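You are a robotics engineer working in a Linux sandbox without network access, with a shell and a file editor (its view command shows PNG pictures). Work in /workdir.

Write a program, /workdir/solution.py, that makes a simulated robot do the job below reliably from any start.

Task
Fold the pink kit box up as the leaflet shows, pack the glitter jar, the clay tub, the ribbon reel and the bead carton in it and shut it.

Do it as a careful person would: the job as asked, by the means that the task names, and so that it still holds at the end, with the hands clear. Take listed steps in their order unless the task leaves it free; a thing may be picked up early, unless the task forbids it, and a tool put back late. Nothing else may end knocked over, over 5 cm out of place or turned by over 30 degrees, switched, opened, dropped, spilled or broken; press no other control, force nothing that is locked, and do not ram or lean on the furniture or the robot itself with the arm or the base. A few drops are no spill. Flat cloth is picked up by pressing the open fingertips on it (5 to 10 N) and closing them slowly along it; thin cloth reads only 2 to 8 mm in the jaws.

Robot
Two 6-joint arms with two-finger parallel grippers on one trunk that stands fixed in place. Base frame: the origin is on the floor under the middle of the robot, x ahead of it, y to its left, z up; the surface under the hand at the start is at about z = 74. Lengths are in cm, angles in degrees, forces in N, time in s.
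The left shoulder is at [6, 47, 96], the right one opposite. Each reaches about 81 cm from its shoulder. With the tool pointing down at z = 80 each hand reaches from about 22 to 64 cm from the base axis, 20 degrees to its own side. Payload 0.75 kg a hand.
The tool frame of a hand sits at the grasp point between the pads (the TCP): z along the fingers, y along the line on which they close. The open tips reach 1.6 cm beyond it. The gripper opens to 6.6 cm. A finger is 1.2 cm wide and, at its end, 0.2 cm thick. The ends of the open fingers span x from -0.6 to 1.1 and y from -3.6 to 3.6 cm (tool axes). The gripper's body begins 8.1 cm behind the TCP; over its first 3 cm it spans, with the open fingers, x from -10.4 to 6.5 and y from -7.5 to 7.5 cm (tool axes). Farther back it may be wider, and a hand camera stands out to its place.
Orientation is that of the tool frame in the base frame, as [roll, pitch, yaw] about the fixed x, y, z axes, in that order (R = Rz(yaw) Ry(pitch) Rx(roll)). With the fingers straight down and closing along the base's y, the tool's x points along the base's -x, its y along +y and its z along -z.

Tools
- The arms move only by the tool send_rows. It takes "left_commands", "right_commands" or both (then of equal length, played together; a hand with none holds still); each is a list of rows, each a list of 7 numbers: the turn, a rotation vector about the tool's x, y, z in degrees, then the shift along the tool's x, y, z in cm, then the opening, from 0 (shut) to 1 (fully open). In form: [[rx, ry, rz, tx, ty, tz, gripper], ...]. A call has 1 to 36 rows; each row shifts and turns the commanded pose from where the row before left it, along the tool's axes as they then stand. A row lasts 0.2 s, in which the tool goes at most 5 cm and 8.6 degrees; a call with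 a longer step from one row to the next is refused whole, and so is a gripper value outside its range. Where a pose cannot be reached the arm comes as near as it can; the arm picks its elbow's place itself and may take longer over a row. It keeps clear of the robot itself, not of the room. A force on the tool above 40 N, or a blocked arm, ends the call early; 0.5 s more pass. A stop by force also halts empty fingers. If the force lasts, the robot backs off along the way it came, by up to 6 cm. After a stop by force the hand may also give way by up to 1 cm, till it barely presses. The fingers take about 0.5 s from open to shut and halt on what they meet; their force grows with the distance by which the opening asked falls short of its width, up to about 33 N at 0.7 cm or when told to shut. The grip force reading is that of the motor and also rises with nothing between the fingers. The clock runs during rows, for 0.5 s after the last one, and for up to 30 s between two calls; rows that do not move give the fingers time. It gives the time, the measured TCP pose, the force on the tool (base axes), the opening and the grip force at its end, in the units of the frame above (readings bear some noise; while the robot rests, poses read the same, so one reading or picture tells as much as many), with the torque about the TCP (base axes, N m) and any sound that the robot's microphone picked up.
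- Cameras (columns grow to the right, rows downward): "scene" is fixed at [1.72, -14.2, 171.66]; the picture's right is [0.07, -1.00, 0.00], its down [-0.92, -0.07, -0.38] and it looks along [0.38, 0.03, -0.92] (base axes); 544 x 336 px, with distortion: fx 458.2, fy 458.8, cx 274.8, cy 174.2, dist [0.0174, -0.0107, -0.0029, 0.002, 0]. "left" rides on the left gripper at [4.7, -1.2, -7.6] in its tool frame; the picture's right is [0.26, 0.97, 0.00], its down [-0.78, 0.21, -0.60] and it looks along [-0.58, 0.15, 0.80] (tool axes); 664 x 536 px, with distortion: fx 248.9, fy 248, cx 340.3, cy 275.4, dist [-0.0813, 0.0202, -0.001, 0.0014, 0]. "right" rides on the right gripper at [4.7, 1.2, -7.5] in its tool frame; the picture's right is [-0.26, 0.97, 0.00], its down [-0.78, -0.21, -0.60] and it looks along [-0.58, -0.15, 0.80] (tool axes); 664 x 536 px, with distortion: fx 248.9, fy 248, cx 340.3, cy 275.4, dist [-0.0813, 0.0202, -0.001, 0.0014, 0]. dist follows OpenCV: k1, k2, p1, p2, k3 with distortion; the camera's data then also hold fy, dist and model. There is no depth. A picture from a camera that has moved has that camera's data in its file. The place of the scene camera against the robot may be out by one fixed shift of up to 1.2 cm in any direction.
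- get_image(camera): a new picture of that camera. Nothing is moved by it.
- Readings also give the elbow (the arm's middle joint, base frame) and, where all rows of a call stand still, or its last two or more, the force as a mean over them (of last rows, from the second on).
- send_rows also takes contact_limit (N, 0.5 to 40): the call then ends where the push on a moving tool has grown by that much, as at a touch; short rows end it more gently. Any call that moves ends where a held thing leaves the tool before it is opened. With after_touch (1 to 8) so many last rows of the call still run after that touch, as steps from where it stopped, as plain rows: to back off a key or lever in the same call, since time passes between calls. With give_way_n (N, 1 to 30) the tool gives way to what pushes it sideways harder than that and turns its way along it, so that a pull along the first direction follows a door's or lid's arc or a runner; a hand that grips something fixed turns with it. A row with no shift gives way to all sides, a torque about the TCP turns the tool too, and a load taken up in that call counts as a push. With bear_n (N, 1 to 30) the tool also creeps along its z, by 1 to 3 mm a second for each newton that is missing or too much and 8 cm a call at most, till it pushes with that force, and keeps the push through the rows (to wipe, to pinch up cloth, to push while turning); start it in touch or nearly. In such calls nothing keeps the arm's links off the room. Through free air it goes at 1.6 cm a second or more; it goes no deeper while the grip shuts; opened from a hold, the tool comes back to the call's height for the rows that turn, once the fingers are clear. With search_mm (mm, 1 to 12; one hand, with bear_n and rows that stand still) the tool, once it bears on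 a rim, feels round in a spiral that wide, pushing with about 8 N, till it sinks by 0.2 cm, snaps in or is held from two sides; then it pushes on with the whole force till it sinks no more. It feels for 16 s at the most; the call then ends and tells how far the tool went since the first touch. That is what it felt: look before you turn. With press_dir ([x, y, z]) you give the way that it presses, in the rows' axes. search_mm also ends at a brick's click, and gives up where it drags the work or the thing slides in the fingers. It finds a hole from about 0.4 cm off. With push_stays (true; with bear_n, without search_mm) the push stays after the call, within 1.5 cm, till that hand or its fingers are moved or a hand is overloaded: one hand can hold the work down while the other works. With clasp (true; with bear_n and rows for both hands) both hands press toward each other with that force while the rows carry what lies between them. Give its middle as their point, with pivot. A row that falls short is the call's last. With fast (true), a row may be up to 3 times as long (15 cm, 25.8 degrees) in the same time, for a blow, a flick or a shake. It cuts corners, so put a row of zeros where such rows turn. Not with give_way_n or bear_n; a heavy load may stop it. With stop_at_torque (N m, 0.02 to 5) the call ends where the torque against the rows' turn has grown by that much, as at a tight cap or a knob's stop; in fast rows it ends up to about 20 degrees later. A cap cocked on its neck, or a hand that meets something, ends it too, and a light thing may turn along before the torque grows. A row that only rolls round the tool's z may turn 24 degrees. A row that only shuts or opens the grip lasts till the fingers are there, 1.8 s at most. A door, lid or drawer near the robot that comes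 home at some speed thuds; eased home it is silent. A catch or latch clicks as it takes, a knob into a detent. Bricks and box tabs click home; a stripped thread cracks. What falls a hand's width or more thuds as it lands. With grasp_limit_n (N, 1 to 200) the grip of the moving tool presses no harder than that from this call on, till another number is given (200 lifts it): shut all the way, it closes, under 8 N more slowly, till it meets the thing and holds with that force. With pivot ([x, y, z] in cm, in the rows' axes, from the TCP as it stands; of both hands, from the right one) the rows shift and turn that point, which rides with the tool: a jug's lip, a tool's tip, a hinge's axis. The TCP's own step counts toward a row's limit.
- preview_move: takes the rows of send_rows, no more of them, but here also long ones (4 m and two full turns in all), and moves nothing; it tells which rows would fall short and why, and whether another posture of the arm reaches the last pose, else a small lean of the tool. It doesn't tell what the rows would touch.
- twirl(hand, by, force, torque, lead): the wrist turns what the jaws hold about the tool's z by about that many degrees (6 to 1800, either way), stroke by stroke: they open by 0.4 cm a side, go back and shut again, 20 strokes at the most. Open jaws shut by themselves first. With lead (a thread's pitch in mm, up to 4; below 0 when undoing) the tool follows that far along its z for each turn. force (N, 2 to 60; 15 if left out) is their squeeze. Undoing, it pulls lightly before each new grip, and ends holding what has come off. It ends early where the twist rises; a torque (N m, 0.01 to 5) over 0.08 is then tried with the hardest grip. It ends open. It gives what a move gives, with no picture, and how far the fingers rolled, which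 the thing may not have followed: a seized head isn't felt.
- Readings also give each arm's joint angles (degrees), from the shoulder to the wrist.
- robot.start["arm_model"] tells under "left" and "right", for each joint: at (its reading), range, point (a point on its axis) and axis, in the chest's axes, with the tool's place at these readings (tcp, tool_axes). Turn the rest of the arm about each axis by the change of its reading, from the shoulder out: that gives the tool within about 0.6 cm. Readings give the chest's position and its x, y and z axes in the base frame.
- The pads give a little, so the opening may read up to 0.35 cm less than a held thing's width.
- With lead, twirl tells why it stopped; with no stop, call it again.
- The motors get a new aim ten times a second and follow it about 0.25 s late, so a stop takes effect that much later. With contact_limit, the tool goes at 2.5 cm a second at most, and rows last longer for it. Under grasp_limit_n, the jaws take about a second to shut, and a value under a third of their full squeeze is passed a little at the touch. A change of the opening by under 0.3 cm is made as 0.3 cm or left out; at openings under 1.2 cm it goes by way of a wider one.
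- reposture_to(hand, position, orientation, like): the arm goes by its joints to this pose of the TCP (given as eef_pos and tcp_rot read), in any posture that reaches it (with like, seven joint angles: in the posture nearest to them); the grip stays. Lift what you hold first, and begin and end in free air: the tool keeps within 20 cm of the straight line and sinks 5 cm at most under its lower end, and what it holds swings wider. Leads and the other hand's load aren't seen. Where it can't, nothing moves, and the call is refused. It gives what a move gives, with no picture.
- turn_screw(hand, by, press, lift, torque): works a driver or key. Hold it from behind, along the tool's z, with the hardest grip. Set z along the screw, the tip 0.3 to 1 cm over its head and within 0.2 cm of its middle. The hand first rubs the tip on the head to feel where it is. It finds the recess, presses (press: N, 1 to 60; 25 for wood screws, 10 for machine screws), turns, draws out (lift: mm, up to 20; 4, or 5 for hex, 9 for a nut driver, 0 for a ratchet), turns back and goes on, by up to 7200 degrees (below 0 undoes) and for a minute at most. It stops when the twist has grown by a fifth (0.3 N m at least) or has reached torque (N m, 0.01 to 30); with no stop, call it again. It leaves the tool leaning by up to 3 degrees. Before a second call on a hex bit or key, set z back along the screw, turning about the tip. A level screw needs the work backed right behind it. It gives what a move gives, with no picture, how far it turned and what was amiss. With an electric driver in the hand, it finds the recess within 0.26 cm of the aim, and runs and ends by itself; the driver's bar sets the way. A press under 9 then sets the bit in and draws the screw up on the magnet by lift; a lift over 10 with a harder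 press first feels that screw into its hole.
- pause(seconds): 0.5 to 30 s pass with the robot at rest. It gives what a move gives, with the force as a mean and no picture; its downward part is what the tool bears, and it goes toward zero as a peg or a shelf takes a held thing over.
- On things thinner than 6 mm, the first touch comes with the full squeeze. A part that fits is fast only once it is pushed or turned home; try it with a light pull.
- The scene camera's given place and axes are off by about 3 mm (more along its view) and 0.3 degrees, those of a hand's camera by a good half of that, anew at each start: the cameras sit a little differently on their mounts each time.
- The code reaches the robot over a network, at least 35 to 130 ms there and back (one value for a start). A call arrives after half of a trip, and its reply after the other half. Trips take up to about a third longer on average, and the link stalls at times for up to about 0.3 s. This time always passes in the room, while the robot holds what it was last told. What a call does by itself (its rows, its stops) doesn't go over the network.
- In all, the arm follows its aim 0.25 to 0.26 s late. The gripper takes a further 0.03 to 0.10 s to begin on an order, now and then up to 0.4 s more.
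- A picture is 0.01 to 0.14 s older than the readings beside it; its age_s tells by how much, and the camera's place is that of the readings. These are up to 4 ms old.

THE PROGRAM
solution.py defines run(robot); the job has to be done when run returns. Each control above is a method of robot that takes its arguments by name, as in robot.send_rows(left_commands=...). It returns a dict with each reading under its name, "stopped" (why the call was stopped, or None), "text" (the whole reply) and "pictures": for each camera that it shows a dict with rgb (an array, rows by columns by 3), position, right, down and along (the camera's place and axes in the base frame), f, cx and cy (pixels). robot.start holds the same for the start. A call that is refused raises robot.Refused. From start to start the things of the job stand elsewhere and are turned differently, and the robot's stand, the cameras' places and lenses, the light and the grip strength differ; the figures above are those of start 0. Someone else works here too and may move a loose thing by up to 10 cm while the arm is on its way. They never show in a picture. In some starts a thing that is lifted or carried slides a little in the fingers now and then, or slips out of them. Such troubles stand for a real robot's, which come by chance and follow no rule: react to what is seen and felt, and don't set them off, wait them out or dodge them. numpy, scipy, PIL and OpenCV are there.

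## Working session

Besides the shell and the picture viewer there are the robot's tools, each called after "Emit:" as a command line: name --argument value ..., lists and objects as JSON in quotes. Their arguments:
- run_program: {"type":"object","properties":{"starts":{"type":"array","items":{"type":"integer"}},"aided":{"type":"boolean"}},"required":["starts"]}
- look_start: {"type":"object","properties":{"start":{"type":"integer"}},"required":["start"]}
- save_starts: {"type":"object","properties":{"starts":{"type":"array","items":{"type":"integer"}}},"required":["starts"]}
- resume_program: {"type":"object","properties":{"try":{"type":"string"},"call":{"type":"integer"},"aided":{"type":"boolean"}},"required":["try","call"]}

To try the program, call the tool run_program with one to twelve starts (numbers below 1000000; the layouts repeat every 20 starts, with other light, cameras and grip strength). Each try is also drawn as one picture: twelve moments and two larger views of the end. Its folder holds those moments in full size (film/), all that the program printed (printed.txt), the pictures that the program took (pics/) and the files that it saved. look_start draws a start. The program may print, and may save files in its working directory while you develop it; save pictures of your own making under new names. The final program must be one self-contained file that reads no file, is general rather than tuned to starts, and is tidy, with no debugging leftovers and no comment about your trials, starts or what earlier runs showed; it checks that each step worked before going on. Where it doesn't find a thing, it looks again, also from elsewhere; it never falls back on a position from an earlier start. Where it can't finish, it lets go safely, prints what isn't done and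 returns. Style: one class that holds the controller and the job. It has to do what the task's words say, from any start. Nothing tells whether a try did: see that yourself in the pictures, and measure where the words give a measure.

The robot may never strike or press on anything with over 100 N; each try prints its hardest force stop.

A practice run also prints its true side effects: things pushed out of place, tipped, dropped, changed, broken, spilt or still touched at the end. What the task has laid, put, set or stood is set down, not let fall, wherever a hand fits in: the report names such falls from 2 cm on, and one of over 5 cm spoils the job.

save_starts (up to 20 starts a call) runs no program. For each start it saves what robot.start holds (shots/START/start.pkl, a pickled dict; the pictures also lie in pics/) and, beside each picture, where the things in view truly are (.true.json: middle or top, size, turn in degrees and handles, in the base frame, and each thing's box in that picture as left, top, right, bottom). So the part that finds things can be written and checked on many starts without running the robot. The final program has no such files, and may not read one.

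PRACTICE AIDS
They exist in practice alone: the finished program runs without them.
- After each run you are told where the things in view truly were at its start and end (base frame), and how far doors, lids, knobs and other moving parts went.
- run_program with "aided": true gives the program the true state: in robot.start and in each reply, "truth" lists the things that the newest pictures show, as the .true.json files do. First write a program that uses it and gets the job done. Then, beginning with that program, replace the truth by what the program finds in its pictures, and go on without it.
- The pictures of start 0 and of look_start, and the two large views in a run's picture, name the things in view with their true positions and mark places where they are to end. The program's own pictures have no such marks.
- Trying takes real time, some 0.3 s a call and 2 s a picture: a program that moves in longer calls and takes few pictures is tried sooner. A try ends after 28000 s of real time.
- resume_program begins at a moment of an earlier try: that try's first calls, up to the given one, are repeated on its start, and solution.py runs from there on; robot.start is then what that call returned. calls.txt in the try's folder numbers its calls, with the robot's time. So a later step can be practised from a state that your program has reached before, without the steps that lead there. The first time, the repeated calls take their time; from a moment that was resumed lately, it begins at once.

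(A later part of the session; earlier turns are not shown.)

Emit:
run_program --starts '[35,36,37,38,39,23]' --aided true

```text
start 35: the program ran to its end; ended at 1480 s after 826 calls; force stops 0; side effects: none; picture: runs/062_start35/film.png
truly, at the start (base frame, cm): pink kit box middle [35.8, -15.7, 74.1], turned 180.0 degrees; glitter jar middle [39.3, 22.4, 76.5], turned -94.0 degrees; pink kit box inside top [35.8, -15.8, 74.3], turned 180.0 degrees; clay tub middle [38.7, 14.4, 76.4], turned -94.0 degrees; ribbon reel middle [29.3, 23.1, 75.9], turned -94.0 degrees; bead carton middle [28.7, 15.1, 76.0], turned -94.0 degrees; pink kit box right front ear middle [24.9, -5.4, 74.1], turned to -0.0 degrees (shut 90.0, open 0.0); pink kit box front wall middle [35.8, -5.7, 74.1], turned to -0.0 degrees (shut 90.0, open 0.0); pink kit box wall top middle [35.8, -3.1, 74.1], turned to -0.0 degrees (shut 90.0, open 0.0); pink kit box inner wall middle [35.9, -0.6, 74.1], turned to 0.0 degrees (shut 90.0, open 0.0); pink kit box right side middle [24.9, -15.6, 74.1], turned to 0.0 degrees (shut 90.0, open 0.0); kit goods board middle [34.0, 18.7, 74.4], turned -94.0 degrees; pink kit box left front ear middle [46.7, -5.5, 74.1], turned to -0.0 degrees (shut 90.0, open 0.0); pink kit box right back ear middle [24.9, -25.5, 74.1], turned to 0.0 degrees (shut 90.0, open 0.0); pink kit box left side middle [46.7, -15.7, 74.1], turned to 0.0 degrees (shut 90.0, open 0.0); pink kit box back wall middle [35.8, -25.6, 74.1], turned to -0.0 degrees (shut 90.0, open 0.0)
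truly, at the end (base frame, cm): pink kit box middle [35.0, -6.4, 74.1], turned -177.0 degrees; pink kit box inside top [35.0, -6.6, 74.3], turned -177.0 degrees; kit goods board middle [34.0, 18.8, 74.4], turned -94.0 degrees; pink kit box wall top middle [34.7, 0.9, 78.7], turned to 81.9 degrees (shut 90.0, open 0.0); pink kit box front wall middle [34.7, 1.2, 76.4], turned to 89.4 degrees (shut 90.0, open 0.0); pink kit box inner wall middle [34.7, 0.5, 76.5], turned to 97.1 degrees (shut 90.0, open 0.0); pink kit box lid flap middle [34.7, 0.1, 76.2], turned to 84.4 degrees (shut 90.0, open 0.0); pink kit box right back ear middle [29.2, -14.1, 76.4], turned to 89.4 degrees (shut 90.0, open 0.0); pink kit box back wall middle [35.3, -14.2, 76.4], turned to 87.4 degrees (shut 90.0, open 0.0); pink kit box lid middle [35.0, -7.2, 78.3], turned to 95.2 degrees (shut 90.0, open 0.0); pink kit box right side middle [26.3, -6.8, 76.4], turned to 89.7 degrees (shut 90.0, open 0.0); pink kit box right lid wing middle [26.8, -7.3, 76.6], turned to 89.0 degrees (shut 90.0, open 0.0); pink kit box left side middle [43.7, -6.1, 76.4], turned to 89.7 degrees (shut 90.0, open 0.0); leaflet middle [61.9, -19.0, 87.3], turned -102.0 degrees
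truly, parts that move: pink kit box right front ear turns from 90 (shut) to 0 (open) degrees: -0 at the start, -19 to 147.8 on the way, 89.6 at the end; pink kit box front wall turns from 90 (shut) to 0 (open) degrees: -0 at the start, -2.4 to 91.4 on the way, 89.4 at the end; pink kit box wall top turns from 90 (shut) to 0 (open) degrees: -0 at the start, -2.1 to 97.4 on the way, 81.9 at the end; pink kit box inner wall turns from 90 (shut) to 0 (open) degrees: 0 at the start, -1.7 to 109.2 on the way, 97.1 at the end; pink kit box right side turns from 90 (shut) to 0 (open) degrees: 0 at the start, 0 to 142.8 on the way, 89.7 at the end; pink kit box left front ear turns from 90 (shut) to 0 (open) degrees: -0 at the start, -21.5 to 147.3 on the way, 89.6 at the end; pink kit box right back ear turns from 90 (shut) to 0 (open) degrees: 0 at the start, -18.9 to 148 on the way, 89.4 at the end; pink kit box left side turns from 90 (shut) to 0 (open) degrees: 0 at the start, 0 to 143.7 on the way, 89.7 at the end

start 36: the program ran to its end; ended at 1398 s after 727 calls; force stops 1, the hardest at 40 N; side effects: none; picture: runs/062_start36/film.png
truly, at the start (base frame, cm): pink kit box middle [36.3, -17.8, 74.1], turned 163.0 degrees; glitter jar middle [38.6, 21.7, 76.5], turned -83.0 degrees; pink kit box inside top [36.2, -18.0, 74.3], turned 163.0 degrees; clay tub middle [39.6, 13.7, 76.4], turned -83.0 degrees; ribbon reel middle [28.7, 20.4, 75.9], turned -83.0 degrees; bead carton middle [29.7, 12.5, 76.0], turned -83.0 degrees; pink kit box front wall middle [39.2, -8.3, 74.1], turned to -0.0 degrees (shut 90.0, open 0.0); pink kit box right side middle [25.8, -14.6, 74.1], turned to 0.0 degrees (shut 90.0, open 0.0); pink kit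 box right front ear middle [28.9, -4.9, 74.1], turned to -0.0 degrees (shut 90.0, open 0.0); pink kit box wall top middle [40.0, -5.9, 74.1], turned to -0.0 degrees (shut 90.0, open 0.0); pink kit box inner wall middle [40.8, -3.4, 74.1], turned to 0.0 degrees (shut 90.0, open 0.0); kit goods board middle [34.1, 17.1, 74.4], turned -83.0 degrees; pink kit box back wall middle [33.3, -27.3, 74.1], turned to -0.0 degrees (shut 90.0, open 0.0); pink kit box left side middle [46.7, -21.1, 74.1], turned to 0.0 degrees (shut 90.0, open 0.0); pink kit box left front ear middle [49.7, -11.4, 74.1], turned to -0.0 degrees (shut 90.0, open 0.0); pink kit box right back ear middle [22.9, -24.0, 74.1], turned to 0.0 degrees (shut 90.0, open 0.0)
truly, at the end (base frame, cm): pink kit box middle [32.5, -6.6, 74.1], turned 179.0 degrees; glitter jar middle [38.6, 21.7, 76.5], turned -83.0 degrees; pink kit box inside top [32.5, -6.8, 74.3], turned 179.0 degrees; clay tub middle [39.6, 13.7, 76.4], turned -83.0 degrees; ribbon reel middle [28.7, 20.4, 75.9], turned -83.0 degrees; bead carton middle [29.7, 12.5, 76.0], turned -83.0 degrees; pink kit box left back ear middle [38.7, -14.2, 76.6], turned to 86.5 degrees (shut 90.0, open 0.0); pink kit box right back ear middle [26.1, -14.0, 76.6], turned to 86.3 degrees (shut 90.0, open 0.0); pink kit box left side middle [41.3, -6.8, 76.4], turned to 85.2 degrees (shut 90.0, open 0.0); pink kit box back wall middle [32.3, -16.5, 74.4], turned to 7.5 degrees (shut 90.0, open 0.0); pink kit box inner wall middle [32.7, 1.8, 79.1], turned to 74.6 degrees (shut 90.0, open 0.0); pink kit box lid middle [32.1, -25.9, 75.5], turned to -1.5 degrees (shut 90.0, open 0.0); pink kit box right side middle [23.7, -6.4, 76.4], turned to 86.0 degrees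 (shut 90.0, open 0.0); kit goods board middle [34.1, 17.1, 74.4], turned -83.0 degrees; pink kit box left front ear middle [38.6, 0.7, 76.6], turned to 86.9 degrees (shut 90.0, open 0.0); pink kit box left lid wing middle [42.0, -26.3, 75.5], turned to 0.0 degrees (shut 90.0, open 0.0)
truly, parts that move: pink kit box front wall turns from 90 (shut) to 0 (open) degrees: -0 at the start, -1.5 to 91.8 on the way, 59.9 at the end; pink kit box right side turns from 90 (shut) to 0 (open) degrees: 0 at the start, 0 to 144.4 on the way, 86 at the end; pink kit box right front ear turns from 90 (shut) to 0 (open) degrees: -0 at the start, -23.3 to 146.4 on the way, 86.3 at the end; pink kit box wall top turns from 90 (shut) to 0 (open) degrees: -0 at the start, -0.1 to 97.5 on the way, 35.9 at the end; pink kit box inner wall turns from 90 (shut) to 0 (open) degrees: 0 at the start, -0.1 to 125.6 on the way, 74.6 at the end; pink kit box back wall turns from 90 (shut) to 0 (open) degrees: -0 at the start, -1.1 to 30.8 on the way, 7.5 at the end; pink kit box left side turns from 90 (shut) to 0 (open) degrees: 0 at the start, 0 to 142.4 on the way, 85.2 at the end; pink kit box left front ear turns from 90 (shut) to 0 (open) degrees: -0 at the start, -4.5 to 107.1 on the way, 86.9 at the end

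start 37: the program ran to its end; ended at 840 s after 462 calls; force stops 1, the hardest at 40 N; side effects: none; picture: runs/062_start37/film.png
truly, at the start (base frame, cm): pink kit box middle [36.7, -11.3, 74.1], turned 172.0 degrees; glitter jar middle [40.4, 21.2, 76.5], turned -107.0 degrees; pink kit box inside top [36.7, -11.5, 74.3], turned 172.0 degrees; clay tub middle [38.1, 13.6, 76.4], turned -107.0 degrees; ribbon reel middle [30.8, 24.1, 75.9], turned -107.0 degrees; bead carton middle [28.5, 16.5, 76.0], turned -107.0 degrees; kit goods board middle [34.4, 18.9, 74.4], turned -107.0 degrees; pink kit box right side middle [25.9, -9.9, 74.1], turned to 0.0 degrees (shut 90.0, open 0.0); pink kit box front wall middle [38.0, -1.5, 74.1], turned to -0.0 degrees (shut 90.0, open 0.0); pink kit box wall top middle [38.4, 1.1, 74.1], turned to -0.0 degrees (shut 90.0, open 0.0); pink kit box right front ear middle [27.3, 0.2, 74.1], turned to -0.0 degrees (shut 90.0, open 0.0); pink kit box back wall middle [35.4, -21.2, 74.1], turned to -0.0 degrees (shut 90.0, open 0.0); pink kit box inner wall middle [38.7, 3.6, 74.1], turned to 0.0 degrees (shut 90.0, open 0.0); pink kit box left side middle [47.5, -12.8, 74.1], turned to 0.0 degrees (shut 90.0, open 0.0); pink kit box right back ear middle [24.6, -19.6, 74.1], turned to 0.0 degrees (shut 90.0, open 0.0); pink kit box left front ear middle [48.9, -2.7, 74.1], turned to -0.0 degrees (shut 90.0, open 0.0)
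truly, at the end (base frame, cm): pink kit box middle [38.1, -13.7, 74.2], turned 168.0 degrees; glitter jar middle [40.4, 21.2, 76.5], turned -107.0 degrees; pink kit box inside top [38.1, -13.9, 74.3], turned 168.0 degrees; clay tub middle [38.1, 13.6, 76.4], turned -107.0 degrees; ribbon reel middle [30.8, 24.1, 75.9], turned -107.0 degrees; bead carton middle [28.5, 16.5, 76.0], turned -107.0 degrees; pink kit box left back ear middle [45.0, -25.2, 76.4], turned to -6.5 degrees (shut 90.0, open 0.0); pink kit box left side middle [46.8, -15.5, 76.4], turned to 84.8 degrees (shut 90.0, open 0.0); kit goods board middle [34.4, 18.9, 74.4], turned -107.0 degrees; pink kit box back wall middle [36.1, -23.4, 74.1], turned to -0.0 degrees (shut 90.0, open 0.0); pink kit box right back ear middle [27.4, -21.6, 76.4], turned to 0.4 degrees (shut 90.0, open 0.0); pink kit box right side middle [29.4, -11.9, 76.4], turned to 84.0 degrees (shut 90.0, open 0.0); pink kit box lid middle [34.2, -32.6, 74.2], turned to 0.0 degrees (shut 90.0, open 0.0); pink kit box left lid wing middle [43.8, -35.0, 74.2], turned to 0.1 degrees (shut 90.0, open 0.0); pink kit box front wall middle [40.1, -4.0, 74.2], turned to 0.1 degrees (shut 90.0, open 0.0); leaflet middle [61.6, -11.7, 87.3], turned -101.0 degrees
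truly, parts that move: pink kit box right side turns from 90 (shut) to 0 (open) degrees: 0 at the start, 0 to 141.2 on the way, 84 at the end; pink kit box front wall turns from 90 (shut) to 0 (open) degrees: -0 at the start, -0 to 3.8 on the way, 0.1 at the end; pink kit box wall top turns from 90 (shut) to 0 (open) degrees: -0 at the start, -0 to -0 on the way, -0 at the end; pink kit box right front ear turns from 90 (shut) to 0 (open) degrees: -0 at the start, -14.1 to 0.4 on the way, 0.4 at the end; pink kit box back wall turns from 90 (shut) to 0 (open) degrees: -0 at the start, -0.7 to 13.7 on the way, -0 at the end; pink kit box inner wall turns from 90 (shut) to 0 (open) degrees: 0 at the start, 0 to 0 on the way, -0 at the end; pink kit box left side turns from 90 (shut) to 0 (open) degrees: 0 at the start, 0 to 143.4 on the way, 84.8 at the end; pink kit box right back ear turns from 90 (shut) to 0 (open) degrees: 0 at the start, -14.1 to 0.5 on the way, 0.4 at the end

start 38: the program ran to its end; ended at 1390 s after 783 calls; force stops 0; side effects: none; picture: runs/062_start38/film.png
truly, at the start (base frame, cm): pink kit box middle [30.8, -17.2, 74.1], turned 155.0 degrees; glitter jar middle [38.2, 21.1, 76.5], turned -83.0 degrees; pink kit box inside top [30.7, -17.4, 74.3], turned 155.0 degrees; clay tub middle [39.1, 13.1, 76.4], turned -83.0 degrees; ribbon reel middle [28.3, 19.9, 75.9], turned -83.0 degrees; bead carton middle [29.2, 12.0, 76.0], turned -83.0 degrees; kit goods board middle [33.7, 16.5, 74.4], turned -83.0 degrees; pink kit box front wall middle [34.9, -8.2, 74.1], turned to -0.0 degrees (shut 90.0, open 0.0); pink kit box wall top middle [36.0, -5.9, 74.1], turned to -0.0 degrees (shut 90.0, open 0.0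); pink kit box inner wall middle [37.0, -3.5, 74.1], turned to 0.0 degrees (shut 90.0, open 0.0); pink kit box right front ear middle [25.1, -3.5, 74.1], turned to -0.0 degrees (shut 90.0, open 0.0); pink kit box left front ear middle [44.9, -12.5, 74.1], turned to -0.0 degrees (shut 90.0, open 0.0); pink kit box right side middle [20.8, -12.7, 74.1], turned to 0.0 degrees (shut 90.0, open 0.0); pink kit box left side middle [40.7, -21.8, 74.1], turned to 0.0 degrees (shut 90.0, open 0.0); pink kit box back wall middle [26.6, -26.3, 74.1], turned to -0.0 degrees (shut 90.0, open 0.0); pink kit box right back ear middle [16.8, -21.7, 74.1], turned to 0.0 degrees (shut 90.0, open 0.0)
truly, at the end (base frame, cm): pink kit box inside top [34.8, -5.9, 74.3], turned -179.0 degrees; kit goods board middle [33.7, 16.5, 74.4], turned -83.0 degrees; pink kit box wall top middle [34.7, 1.6, 78.7], turned to 82.1 degrees (shut 90.0, open 0.0); pink kit box right front ear middle [28.9, 1.5, 76.4], turned to 89.6 degrees (shut 90.0, open 0.0); pink kit box front wall middle [34.7, 1.9, 76.4], turned to 89.4 degrees (shut 90.0, open 0.0); pink kit box inner wall middle [34.7, 1.2, 76.5], turned to 96.9 degrees (shut 90.0, open 0.0); pink kit box lid flap middle [34.7, 0.8, 76.6], turned to 85.8 degrees (shut 90.0, open 0.0); pink kit box lid middle [34.8, -6.5, 78.5], turned to 93.8 degrees (shut 90.0, open 0.0); pink kit box right side middle [26.1, -5.8, 76.4], turned to 89.5 degrees (shut 90.0, open 0.0); pink kit box right lid wing middle [26.5, -6.3, 76.8], turned to 88.8 degrees (shut 90.0, open 0.0); pink kit box right back ear middle [28.7, -13.1, 76.4], turned to 89.4 degrees (shut 90.0, open 0.0); pink kit box back wall middle [34.8, -13.5, 76.4], turned to 87.2 degrees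 (shut 90.0, open 0.0); pink kit box left side middle [43.4, -5.7, 76.4], turned to 89.5 degrees (shut 90.0, open 0.0)
truly, parts that move: pink kit box front wall turns from 90 (shut) to 0 (open) degrees: -0 at the start, -3.4 to 92.2 on the way, 89.4 at the end; pink kit box wall top turns from 90 (shut) to 0 (open) degrees: -0 at the start, -0 to 97.5 on the way, 82.1 at the end; pink kit box inner wall turns from 90 (shut) to 0 (open) degrees: 0 at the start, 0 to 108.3 on the way, 96.9 at the end; pink kit box right front ear turns from 90 (shut) to 0 (open) degrees: -0 at the start, -22.5 to 150.2 on the way, 89.6 at the end; pink kit box left front ear turns from 90 (shut) to 0 (open) degrees: -0 at the start, -20.1 to 146.7 on the way, 89.6 at the end; pink kit box right side turns from 90 (shut) to 0 (open) degrees: 0 at the start, 0 to 144.1 on the way, 89.5 at the end; pink kit box left side turns from 90 (shut) to 0 (open) degrees: 0 at the start, 0 to 143.3 on the way, 89.5 at the end; pink kit box back wall turns from 90 (shut) to 0 (open) degrees: -0 at the start, -1.2 to 90.6 on the way, 87.2 at the end

start 39: the program ran to its end; ended at 1525 s after 810 calls; force stops 0; side effects: none; picture: runs/062_start39/film.png
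truly, at the start (base frame, cm): pink kit box middle [30.1, -13.4, 74.1], turned 173.0 degrees; glitter jar middle [38.0, 20.5, 76.5], turned -88.0 degrees; pink kit box inside top [30.1, -13.5, 74.3], turned 173.0 degrees; clay tub middle [38.2, 12.5, 76.4], turned -88.0 degrees; ribbon reel middle [28.0, 20.2, 75.9], turned -88.0 degrees; bead carton middle [28.2, 12.2, 76.0], turned -88.0 degrees; pink kit box front wall middle [31.3, -3.5, 74.1], turned to -0.0 degrees (shut 90.0, open 0.0); pink kit box wall top middle [31.6, -0.9, 74.1], turned to -0.0 degrees (shut 90.0, open 0.0); kit goods board middle [33.1, 16.4, 74.4], turned -88.0 degrees; pink kit box left front ear middle [42.1, -4.6, 74.1], turned to -0.0 degrees (shut 90.0, open 0.0); pink kit box left side middle [40.9, -14.7, 74.1], turned to 0.0 degrees (shut 90.0, open 0.0); pink kit box inner wall middle [31.9, 1.6, 74.1], turned to 0.0 degrees (shut 90.0, open 0.0); pink kit box right side middle [19.3, -12.0, 74.1], turned to 0.0 degrees (shut 90.0, open 0.0); pink kit box back wall middle [28.9, -23.2, 74.1], turned to -0.0 degrees (shut 90.0, open 0.0); pink kit box left back ear middle [39.7, -24.5, 74.1], turned to 0.0 degrees (shut 90.0, open 0.0); pink kit box right back ear middle [18.1, -21.8, 74.1], turned to 0.0 degrees (shut 90.0, open 0.0)
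truly, at the end (base frame, cm): pink kit box inside top [33.6, -6.6, 74.3], turned -172.0 degrees; kit goods board middle [33.1, 16.4, 74.4], turned -88.0 degrees; pink kit box wall top middle [32.6, 0.8, 78.7], turned to 81.6 degrees (shut 90.0, open 0.0); pink kit box front wall middle [32.5, 1.2, 76.4], turned to 89.4 degrees (shut 90.0, open 0.0); pink kit box inner wall middle [32.6, 0.4, 76.5], turned to 97.4 degrees (shut 90.0, open 0.0); pink kit box back wall middle [34.7, -14.1, 76.4], turned to 87.3 degrees (shut 90.0, open 0.0); pink kit box lid middle [33.7, -7.2, 78.5], turned to 94.2 degrees (shut 90.0, open 0.0); pink kit box right side middle [25.0, -7.7, 76.4], turned to 89.6 degrees (shut 90.0, open 0.0); pink kit box left side middle [42.2, -5.2, 76.4], turned to 89.6 degrees (shut 90.0, open 0.0); pink kit box right lid wing middle [25.5, -8.1, 76.7], turned to 89.1 degrees (shut 90.0, open 0.0)
truly, parts that move: pink kit box front wall turns from 90 (shut) to 0 (open) degrees: -0 at the start, -2.1 to 91.2 on the way, 89.4 at the end; pink kit box wall top turns from 90 (shut) to 0 (open) degrees: -0 at the start, -0.1 to 97.6 on the way, 81.6 at the end; pink kit box left front ear turns from 90 (shut) to 0 (open) degrees: -0 at the start, -27.1 to 147.7 on the way, 89.6 at the end; pink kit box left side turns from 90 (shut) to 0 (open) degrees: 0 at the start, 0 to 145.8 on the way, 89.6 at the end; pink kit box inner wall turns from 90 (shut) to 0 (open) degrees: 0 at the start, 0 to 107.2 on the way, 97.4 at the end; pink kit box right side turns from 90 (shut) to 0 (open) degrees: 0 at the start, 0 to 143.3 on the way, 89.6 at the end; pink kit box back wall turns from 90 (shut) to 0 (open) degrees: -0 at the start, -1.3 to 90.6 on the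 way, 87.3 at the end; pink kit box left back ear turns from 90 (shut) to 0 (open) degrees: 0 at the start, -27.1 to 148 on the way, 89.4 at the end

start 23: the program ran to its end; ended at 1555 s after 862 calls; force stops 0; side effects: none; picture: runs/062_start23/film.png
truly, at the start (base frame, cm): pink kit box middle [33.4, -11.8, 74.1], turned 144.0 degrees; glitter jar middle [41.1, 19.3, 76.5], turned -104.0 degrees; pink kit box inside top [33.3, -11.9, 74.3], turned 144.0 degrees; clay tub middle [39.2, 11.5, 76.4], turned -104.0 degrees; ribbon reel middle [31.4, 21.6, 75.9], turned -104.0 degrees; bead carton middle [29.5, 13.9, 76.0], turned -104.0 degrees; pink kit box front wall middle [39.2, -3.7, 74.1], turned to -0.0 degrees (shut 90.0, open 0.0); pink kit box wall top middle [40.7, -1.6, 74.1], turned to -0.0 degrees (shut 90.0, open 0.0); pink kit box right side middle [24.5, -5.4, 74.1], turned to 0.0 degrees (shut 90.0, open 0.0); pink kit box left side middle [42.2, -18.2, 74.1], turned to 0.0 degrees (shut 90.0, open 0.0); pink kit box inner wall middle [42.2, 0.4, 74.1], turned to 0.0 degrees (shut 90.0, open 0.0); pink kit box back wall middle [27.6, -19.8, 74.1], turned to -0.0 degrees (shut 90.0, open 0.0); pink kit box right front ear middle [30.5, 2.8, 74.1], turned to -0.0 degrees (shut 90.0, open 0.0); kit goods board middle [35.3, 16.6, 74.4], turned -104.0 degrees; pink kit box left front ear middle [48.2, -9.9, 74.1], turned to -0.0 degrees (shut 90.0, open 0.0); pink kit box right back ear middle [18.8, -13.4, 74.1], turned to 0.0 degrees (shut 90.0, open 0.0)
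truly, at the end (base frame, cm): pink kit box inside top [34.4, -7.1, 74.3], turned -172.0 degrees; kit goods board middle [35.3, 16.6, 74.4], turned -104.0 degrees; pink kit box wall top middle [33.3, 0.4, 78.7], turned to 80.8 degrees (shut 90.0, open 0.0); pink kit box front wall middle [33.3, 0.7, 76.4], turned to 89.4 degrees (shut 90.0, open 0.0); pink kit box inner wall middle [33.4, 0.0, 76.5], turned to 98.1 degrees (shut 90.0, open 0.0); pink kit box lid flap middle [33.4, -0.5, 76.8], turned to 86.5 degrees (shut 90.0, open 0.0); pink kit box back wall middle [35.5, -14.6, 76.4], turned to 87.2 degrees (shut 90.0, open 0.0); pink kit box lid middle [34.5, -7.6, 78.6], turned to 93.1 degrees (shut 90.0, open 0.0); pink kit box right side middle [25.8, -8.2, 76.4], turned to 89.5 degrees (shut 90.0, open 0.0); pink kit box right lid wing middle [26.3, -8.5, 76.9], turned to 89.6 degrees (shut 90.0, open 0.0); pink kit box left side middle [43.0, -5.6, 76.4], turned to 89.5 degrees (shut 90.0, open 0.0)
truly, parts that move: pink kit box front wall turns from 90 (shut) to 0 (open) degrees: -0 at the start, -1.4 to 91.1 on the way, 89.4 at the end; pink kit box wall top turns from 90 (shut) to 0 (open) degrees: -0 at the start, -0.3 to 97.5 on the way, 80.8 at the end; pink kit box right side turns from 90 (shut) to 0 (open) degrees: 0 at the start, 0 to 145.6 on the way, 89.5 at the end; pink kit box left side turns from 90 (shut) to 0 (open) degrees: 0 at the start, 0 to 143.2 on the way, 89.5 at the end; pink kit box inner wall turns from 90 (shut) to 0 (open) degrees: 0 at the start, -0.1 to 109.1 on the way, 98.1 at the end; pink kit box back wall turns from 90 (shut) to 0 (open) degrees: -0 at the start, -1.2 to 90.6 on the way, 87.2 at the end; pink kit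 box right front ear turns from 90 (shut) to 0 (open) degrees: -0 at the start, -26.6 to 145.3 on the way, 89.6 at the end; pink kit box left front ear turns from 90 (shut) to 0 (open) degrees: -0 at the start, -20 to 146.2 on the way, 89.6 at the end
```

```bash
cd /workdir; ./lg 062_start36 | head -80; echo ------; ./lg 062_start37 | head -60
```

```text
== 062_start36
#59; P[35 -14 0.] #71; P[35 -14 0.] #83; P[35 -14 0.] #95; #112 S+=17/18; #124 S+=30/31; #136 S+=58/59; #150 S+=75/75; #162 S+=83/83; #174 S+=85/85; #178 F+=0/0? B+=-5/-4 n=0; #182 F+=-4/-4 B+=-4/-4; P[39 -14 -12.] #194; #218 S-=20/21; #230 S-=32/32; #242 513,0.69 S-=65/64 W-=-3/1?; P[38 -14 -6.] #254 W-=-3/1?; #266 S-=80/80; #278 S-=85/86; #282 F-=-7/-8? B-=-8/-8; P[36 -15.5 -6 ] #294; #317 B-=88/87; #340 B+=88/87; #363 F+=88/87; #389 F-=87/86; PNone #413 FW=25/24?; #431 FW=51/47?; #486 FW=56/53? WT=33/54 IW=78/63; 
  !row 5 (left hand): F 40 N  #518 FW=45/52 WT=58/34 IW=50/66; P[33 -9.5 -12 ] #532 FW=46/52? WT=56/34 IW=49/66; #578 FW=48/65? WT=47/34 IW=58/68; #624 FW=49/64? WT=48/34 IW=58/68; 
  !the left hand missed its hold') #665 365,0.61 FW=44/87? WT=52/33 IW=32/74 BW=0/8; P[32 -8 0.] #681 444,0.61 err[-0.5, 1.2, -0.2] S+=93/85 FW=42/52? WT=53/33? IW=32/74 BW=0/7; #727 514,0.68 S+=93/85 FW=35/60? WT=90/36? IW=39/75 BW=0/8; 
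UNFINISHED could not lock the front wall: the left hand missed its hold
------
== 062_start37
#58; P[34 -14 -6.] #70; #87 S+=18/18; #99 S+=27/28; #111 S+=50/51; #123 S+=78/79; #135 S+=85/85; #139 B+=-7/-6 n=0; #143 F+=-7/-6 B+=-6/-6; P[37 -14 -12.] #155; #180 S-=21/22; P[38 -14 -18.] #192; PNone #204 S-=28/28; PNone #216 S-=33/33; P[38 -14 -12.] #228; 
  !row 12 (right hand): F 40 N  #246 S-=34/34; PNone #258 S-=61/59; P[37 -11 -12.] 
  !the right hand finds no way to its work') #270 S-=61/59; P[37 -11 -12.] 
  !the right hand finds no way to its work') #282 S-=61/59; P[37 -11 -12.] 
  !the right hand finds no way to its work') #294 S-=61/59; P[37 -11 -12.] 
  !the right hand finds no way to its work') #306 S-=61/59; P[37 -11 -12.] 
  !the right hand finds no way to its work') #318 S-=61/59; P[37 -11 -12.] 
  !the right hand finds no way to its work') #330 S-=61/59; P[37 -11 -12.] 
  !the right hand finds no way to its work') #342 S-=61/59; P[37 -11 -12.] 
  !the right hand finds no way to its work') #354 S-=61/59; P[37 -11 -12.] 
  !the right hand finds no way to its work') #366 S-=61/59; P[37 -11 -12.] 
  !the right hand finds no way to its work') #378 S-=61/59; P[37 -11 -12.] 
  !the right hand finds no way to its work') #390 S-=61/59; P[37 -11 -12.] 
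  !the right hand finds no way to its work') #402 S-=61/59; P[37 -11 -12.] #414; #426 S-=74/74; #438 S-=82/83 W-=2/1?; P[37 -14 -12.] #450; #462 S-=84/84 W-=2/1?; 
UNFINISHED could not raise a side: the right hand finds no way to its work
```

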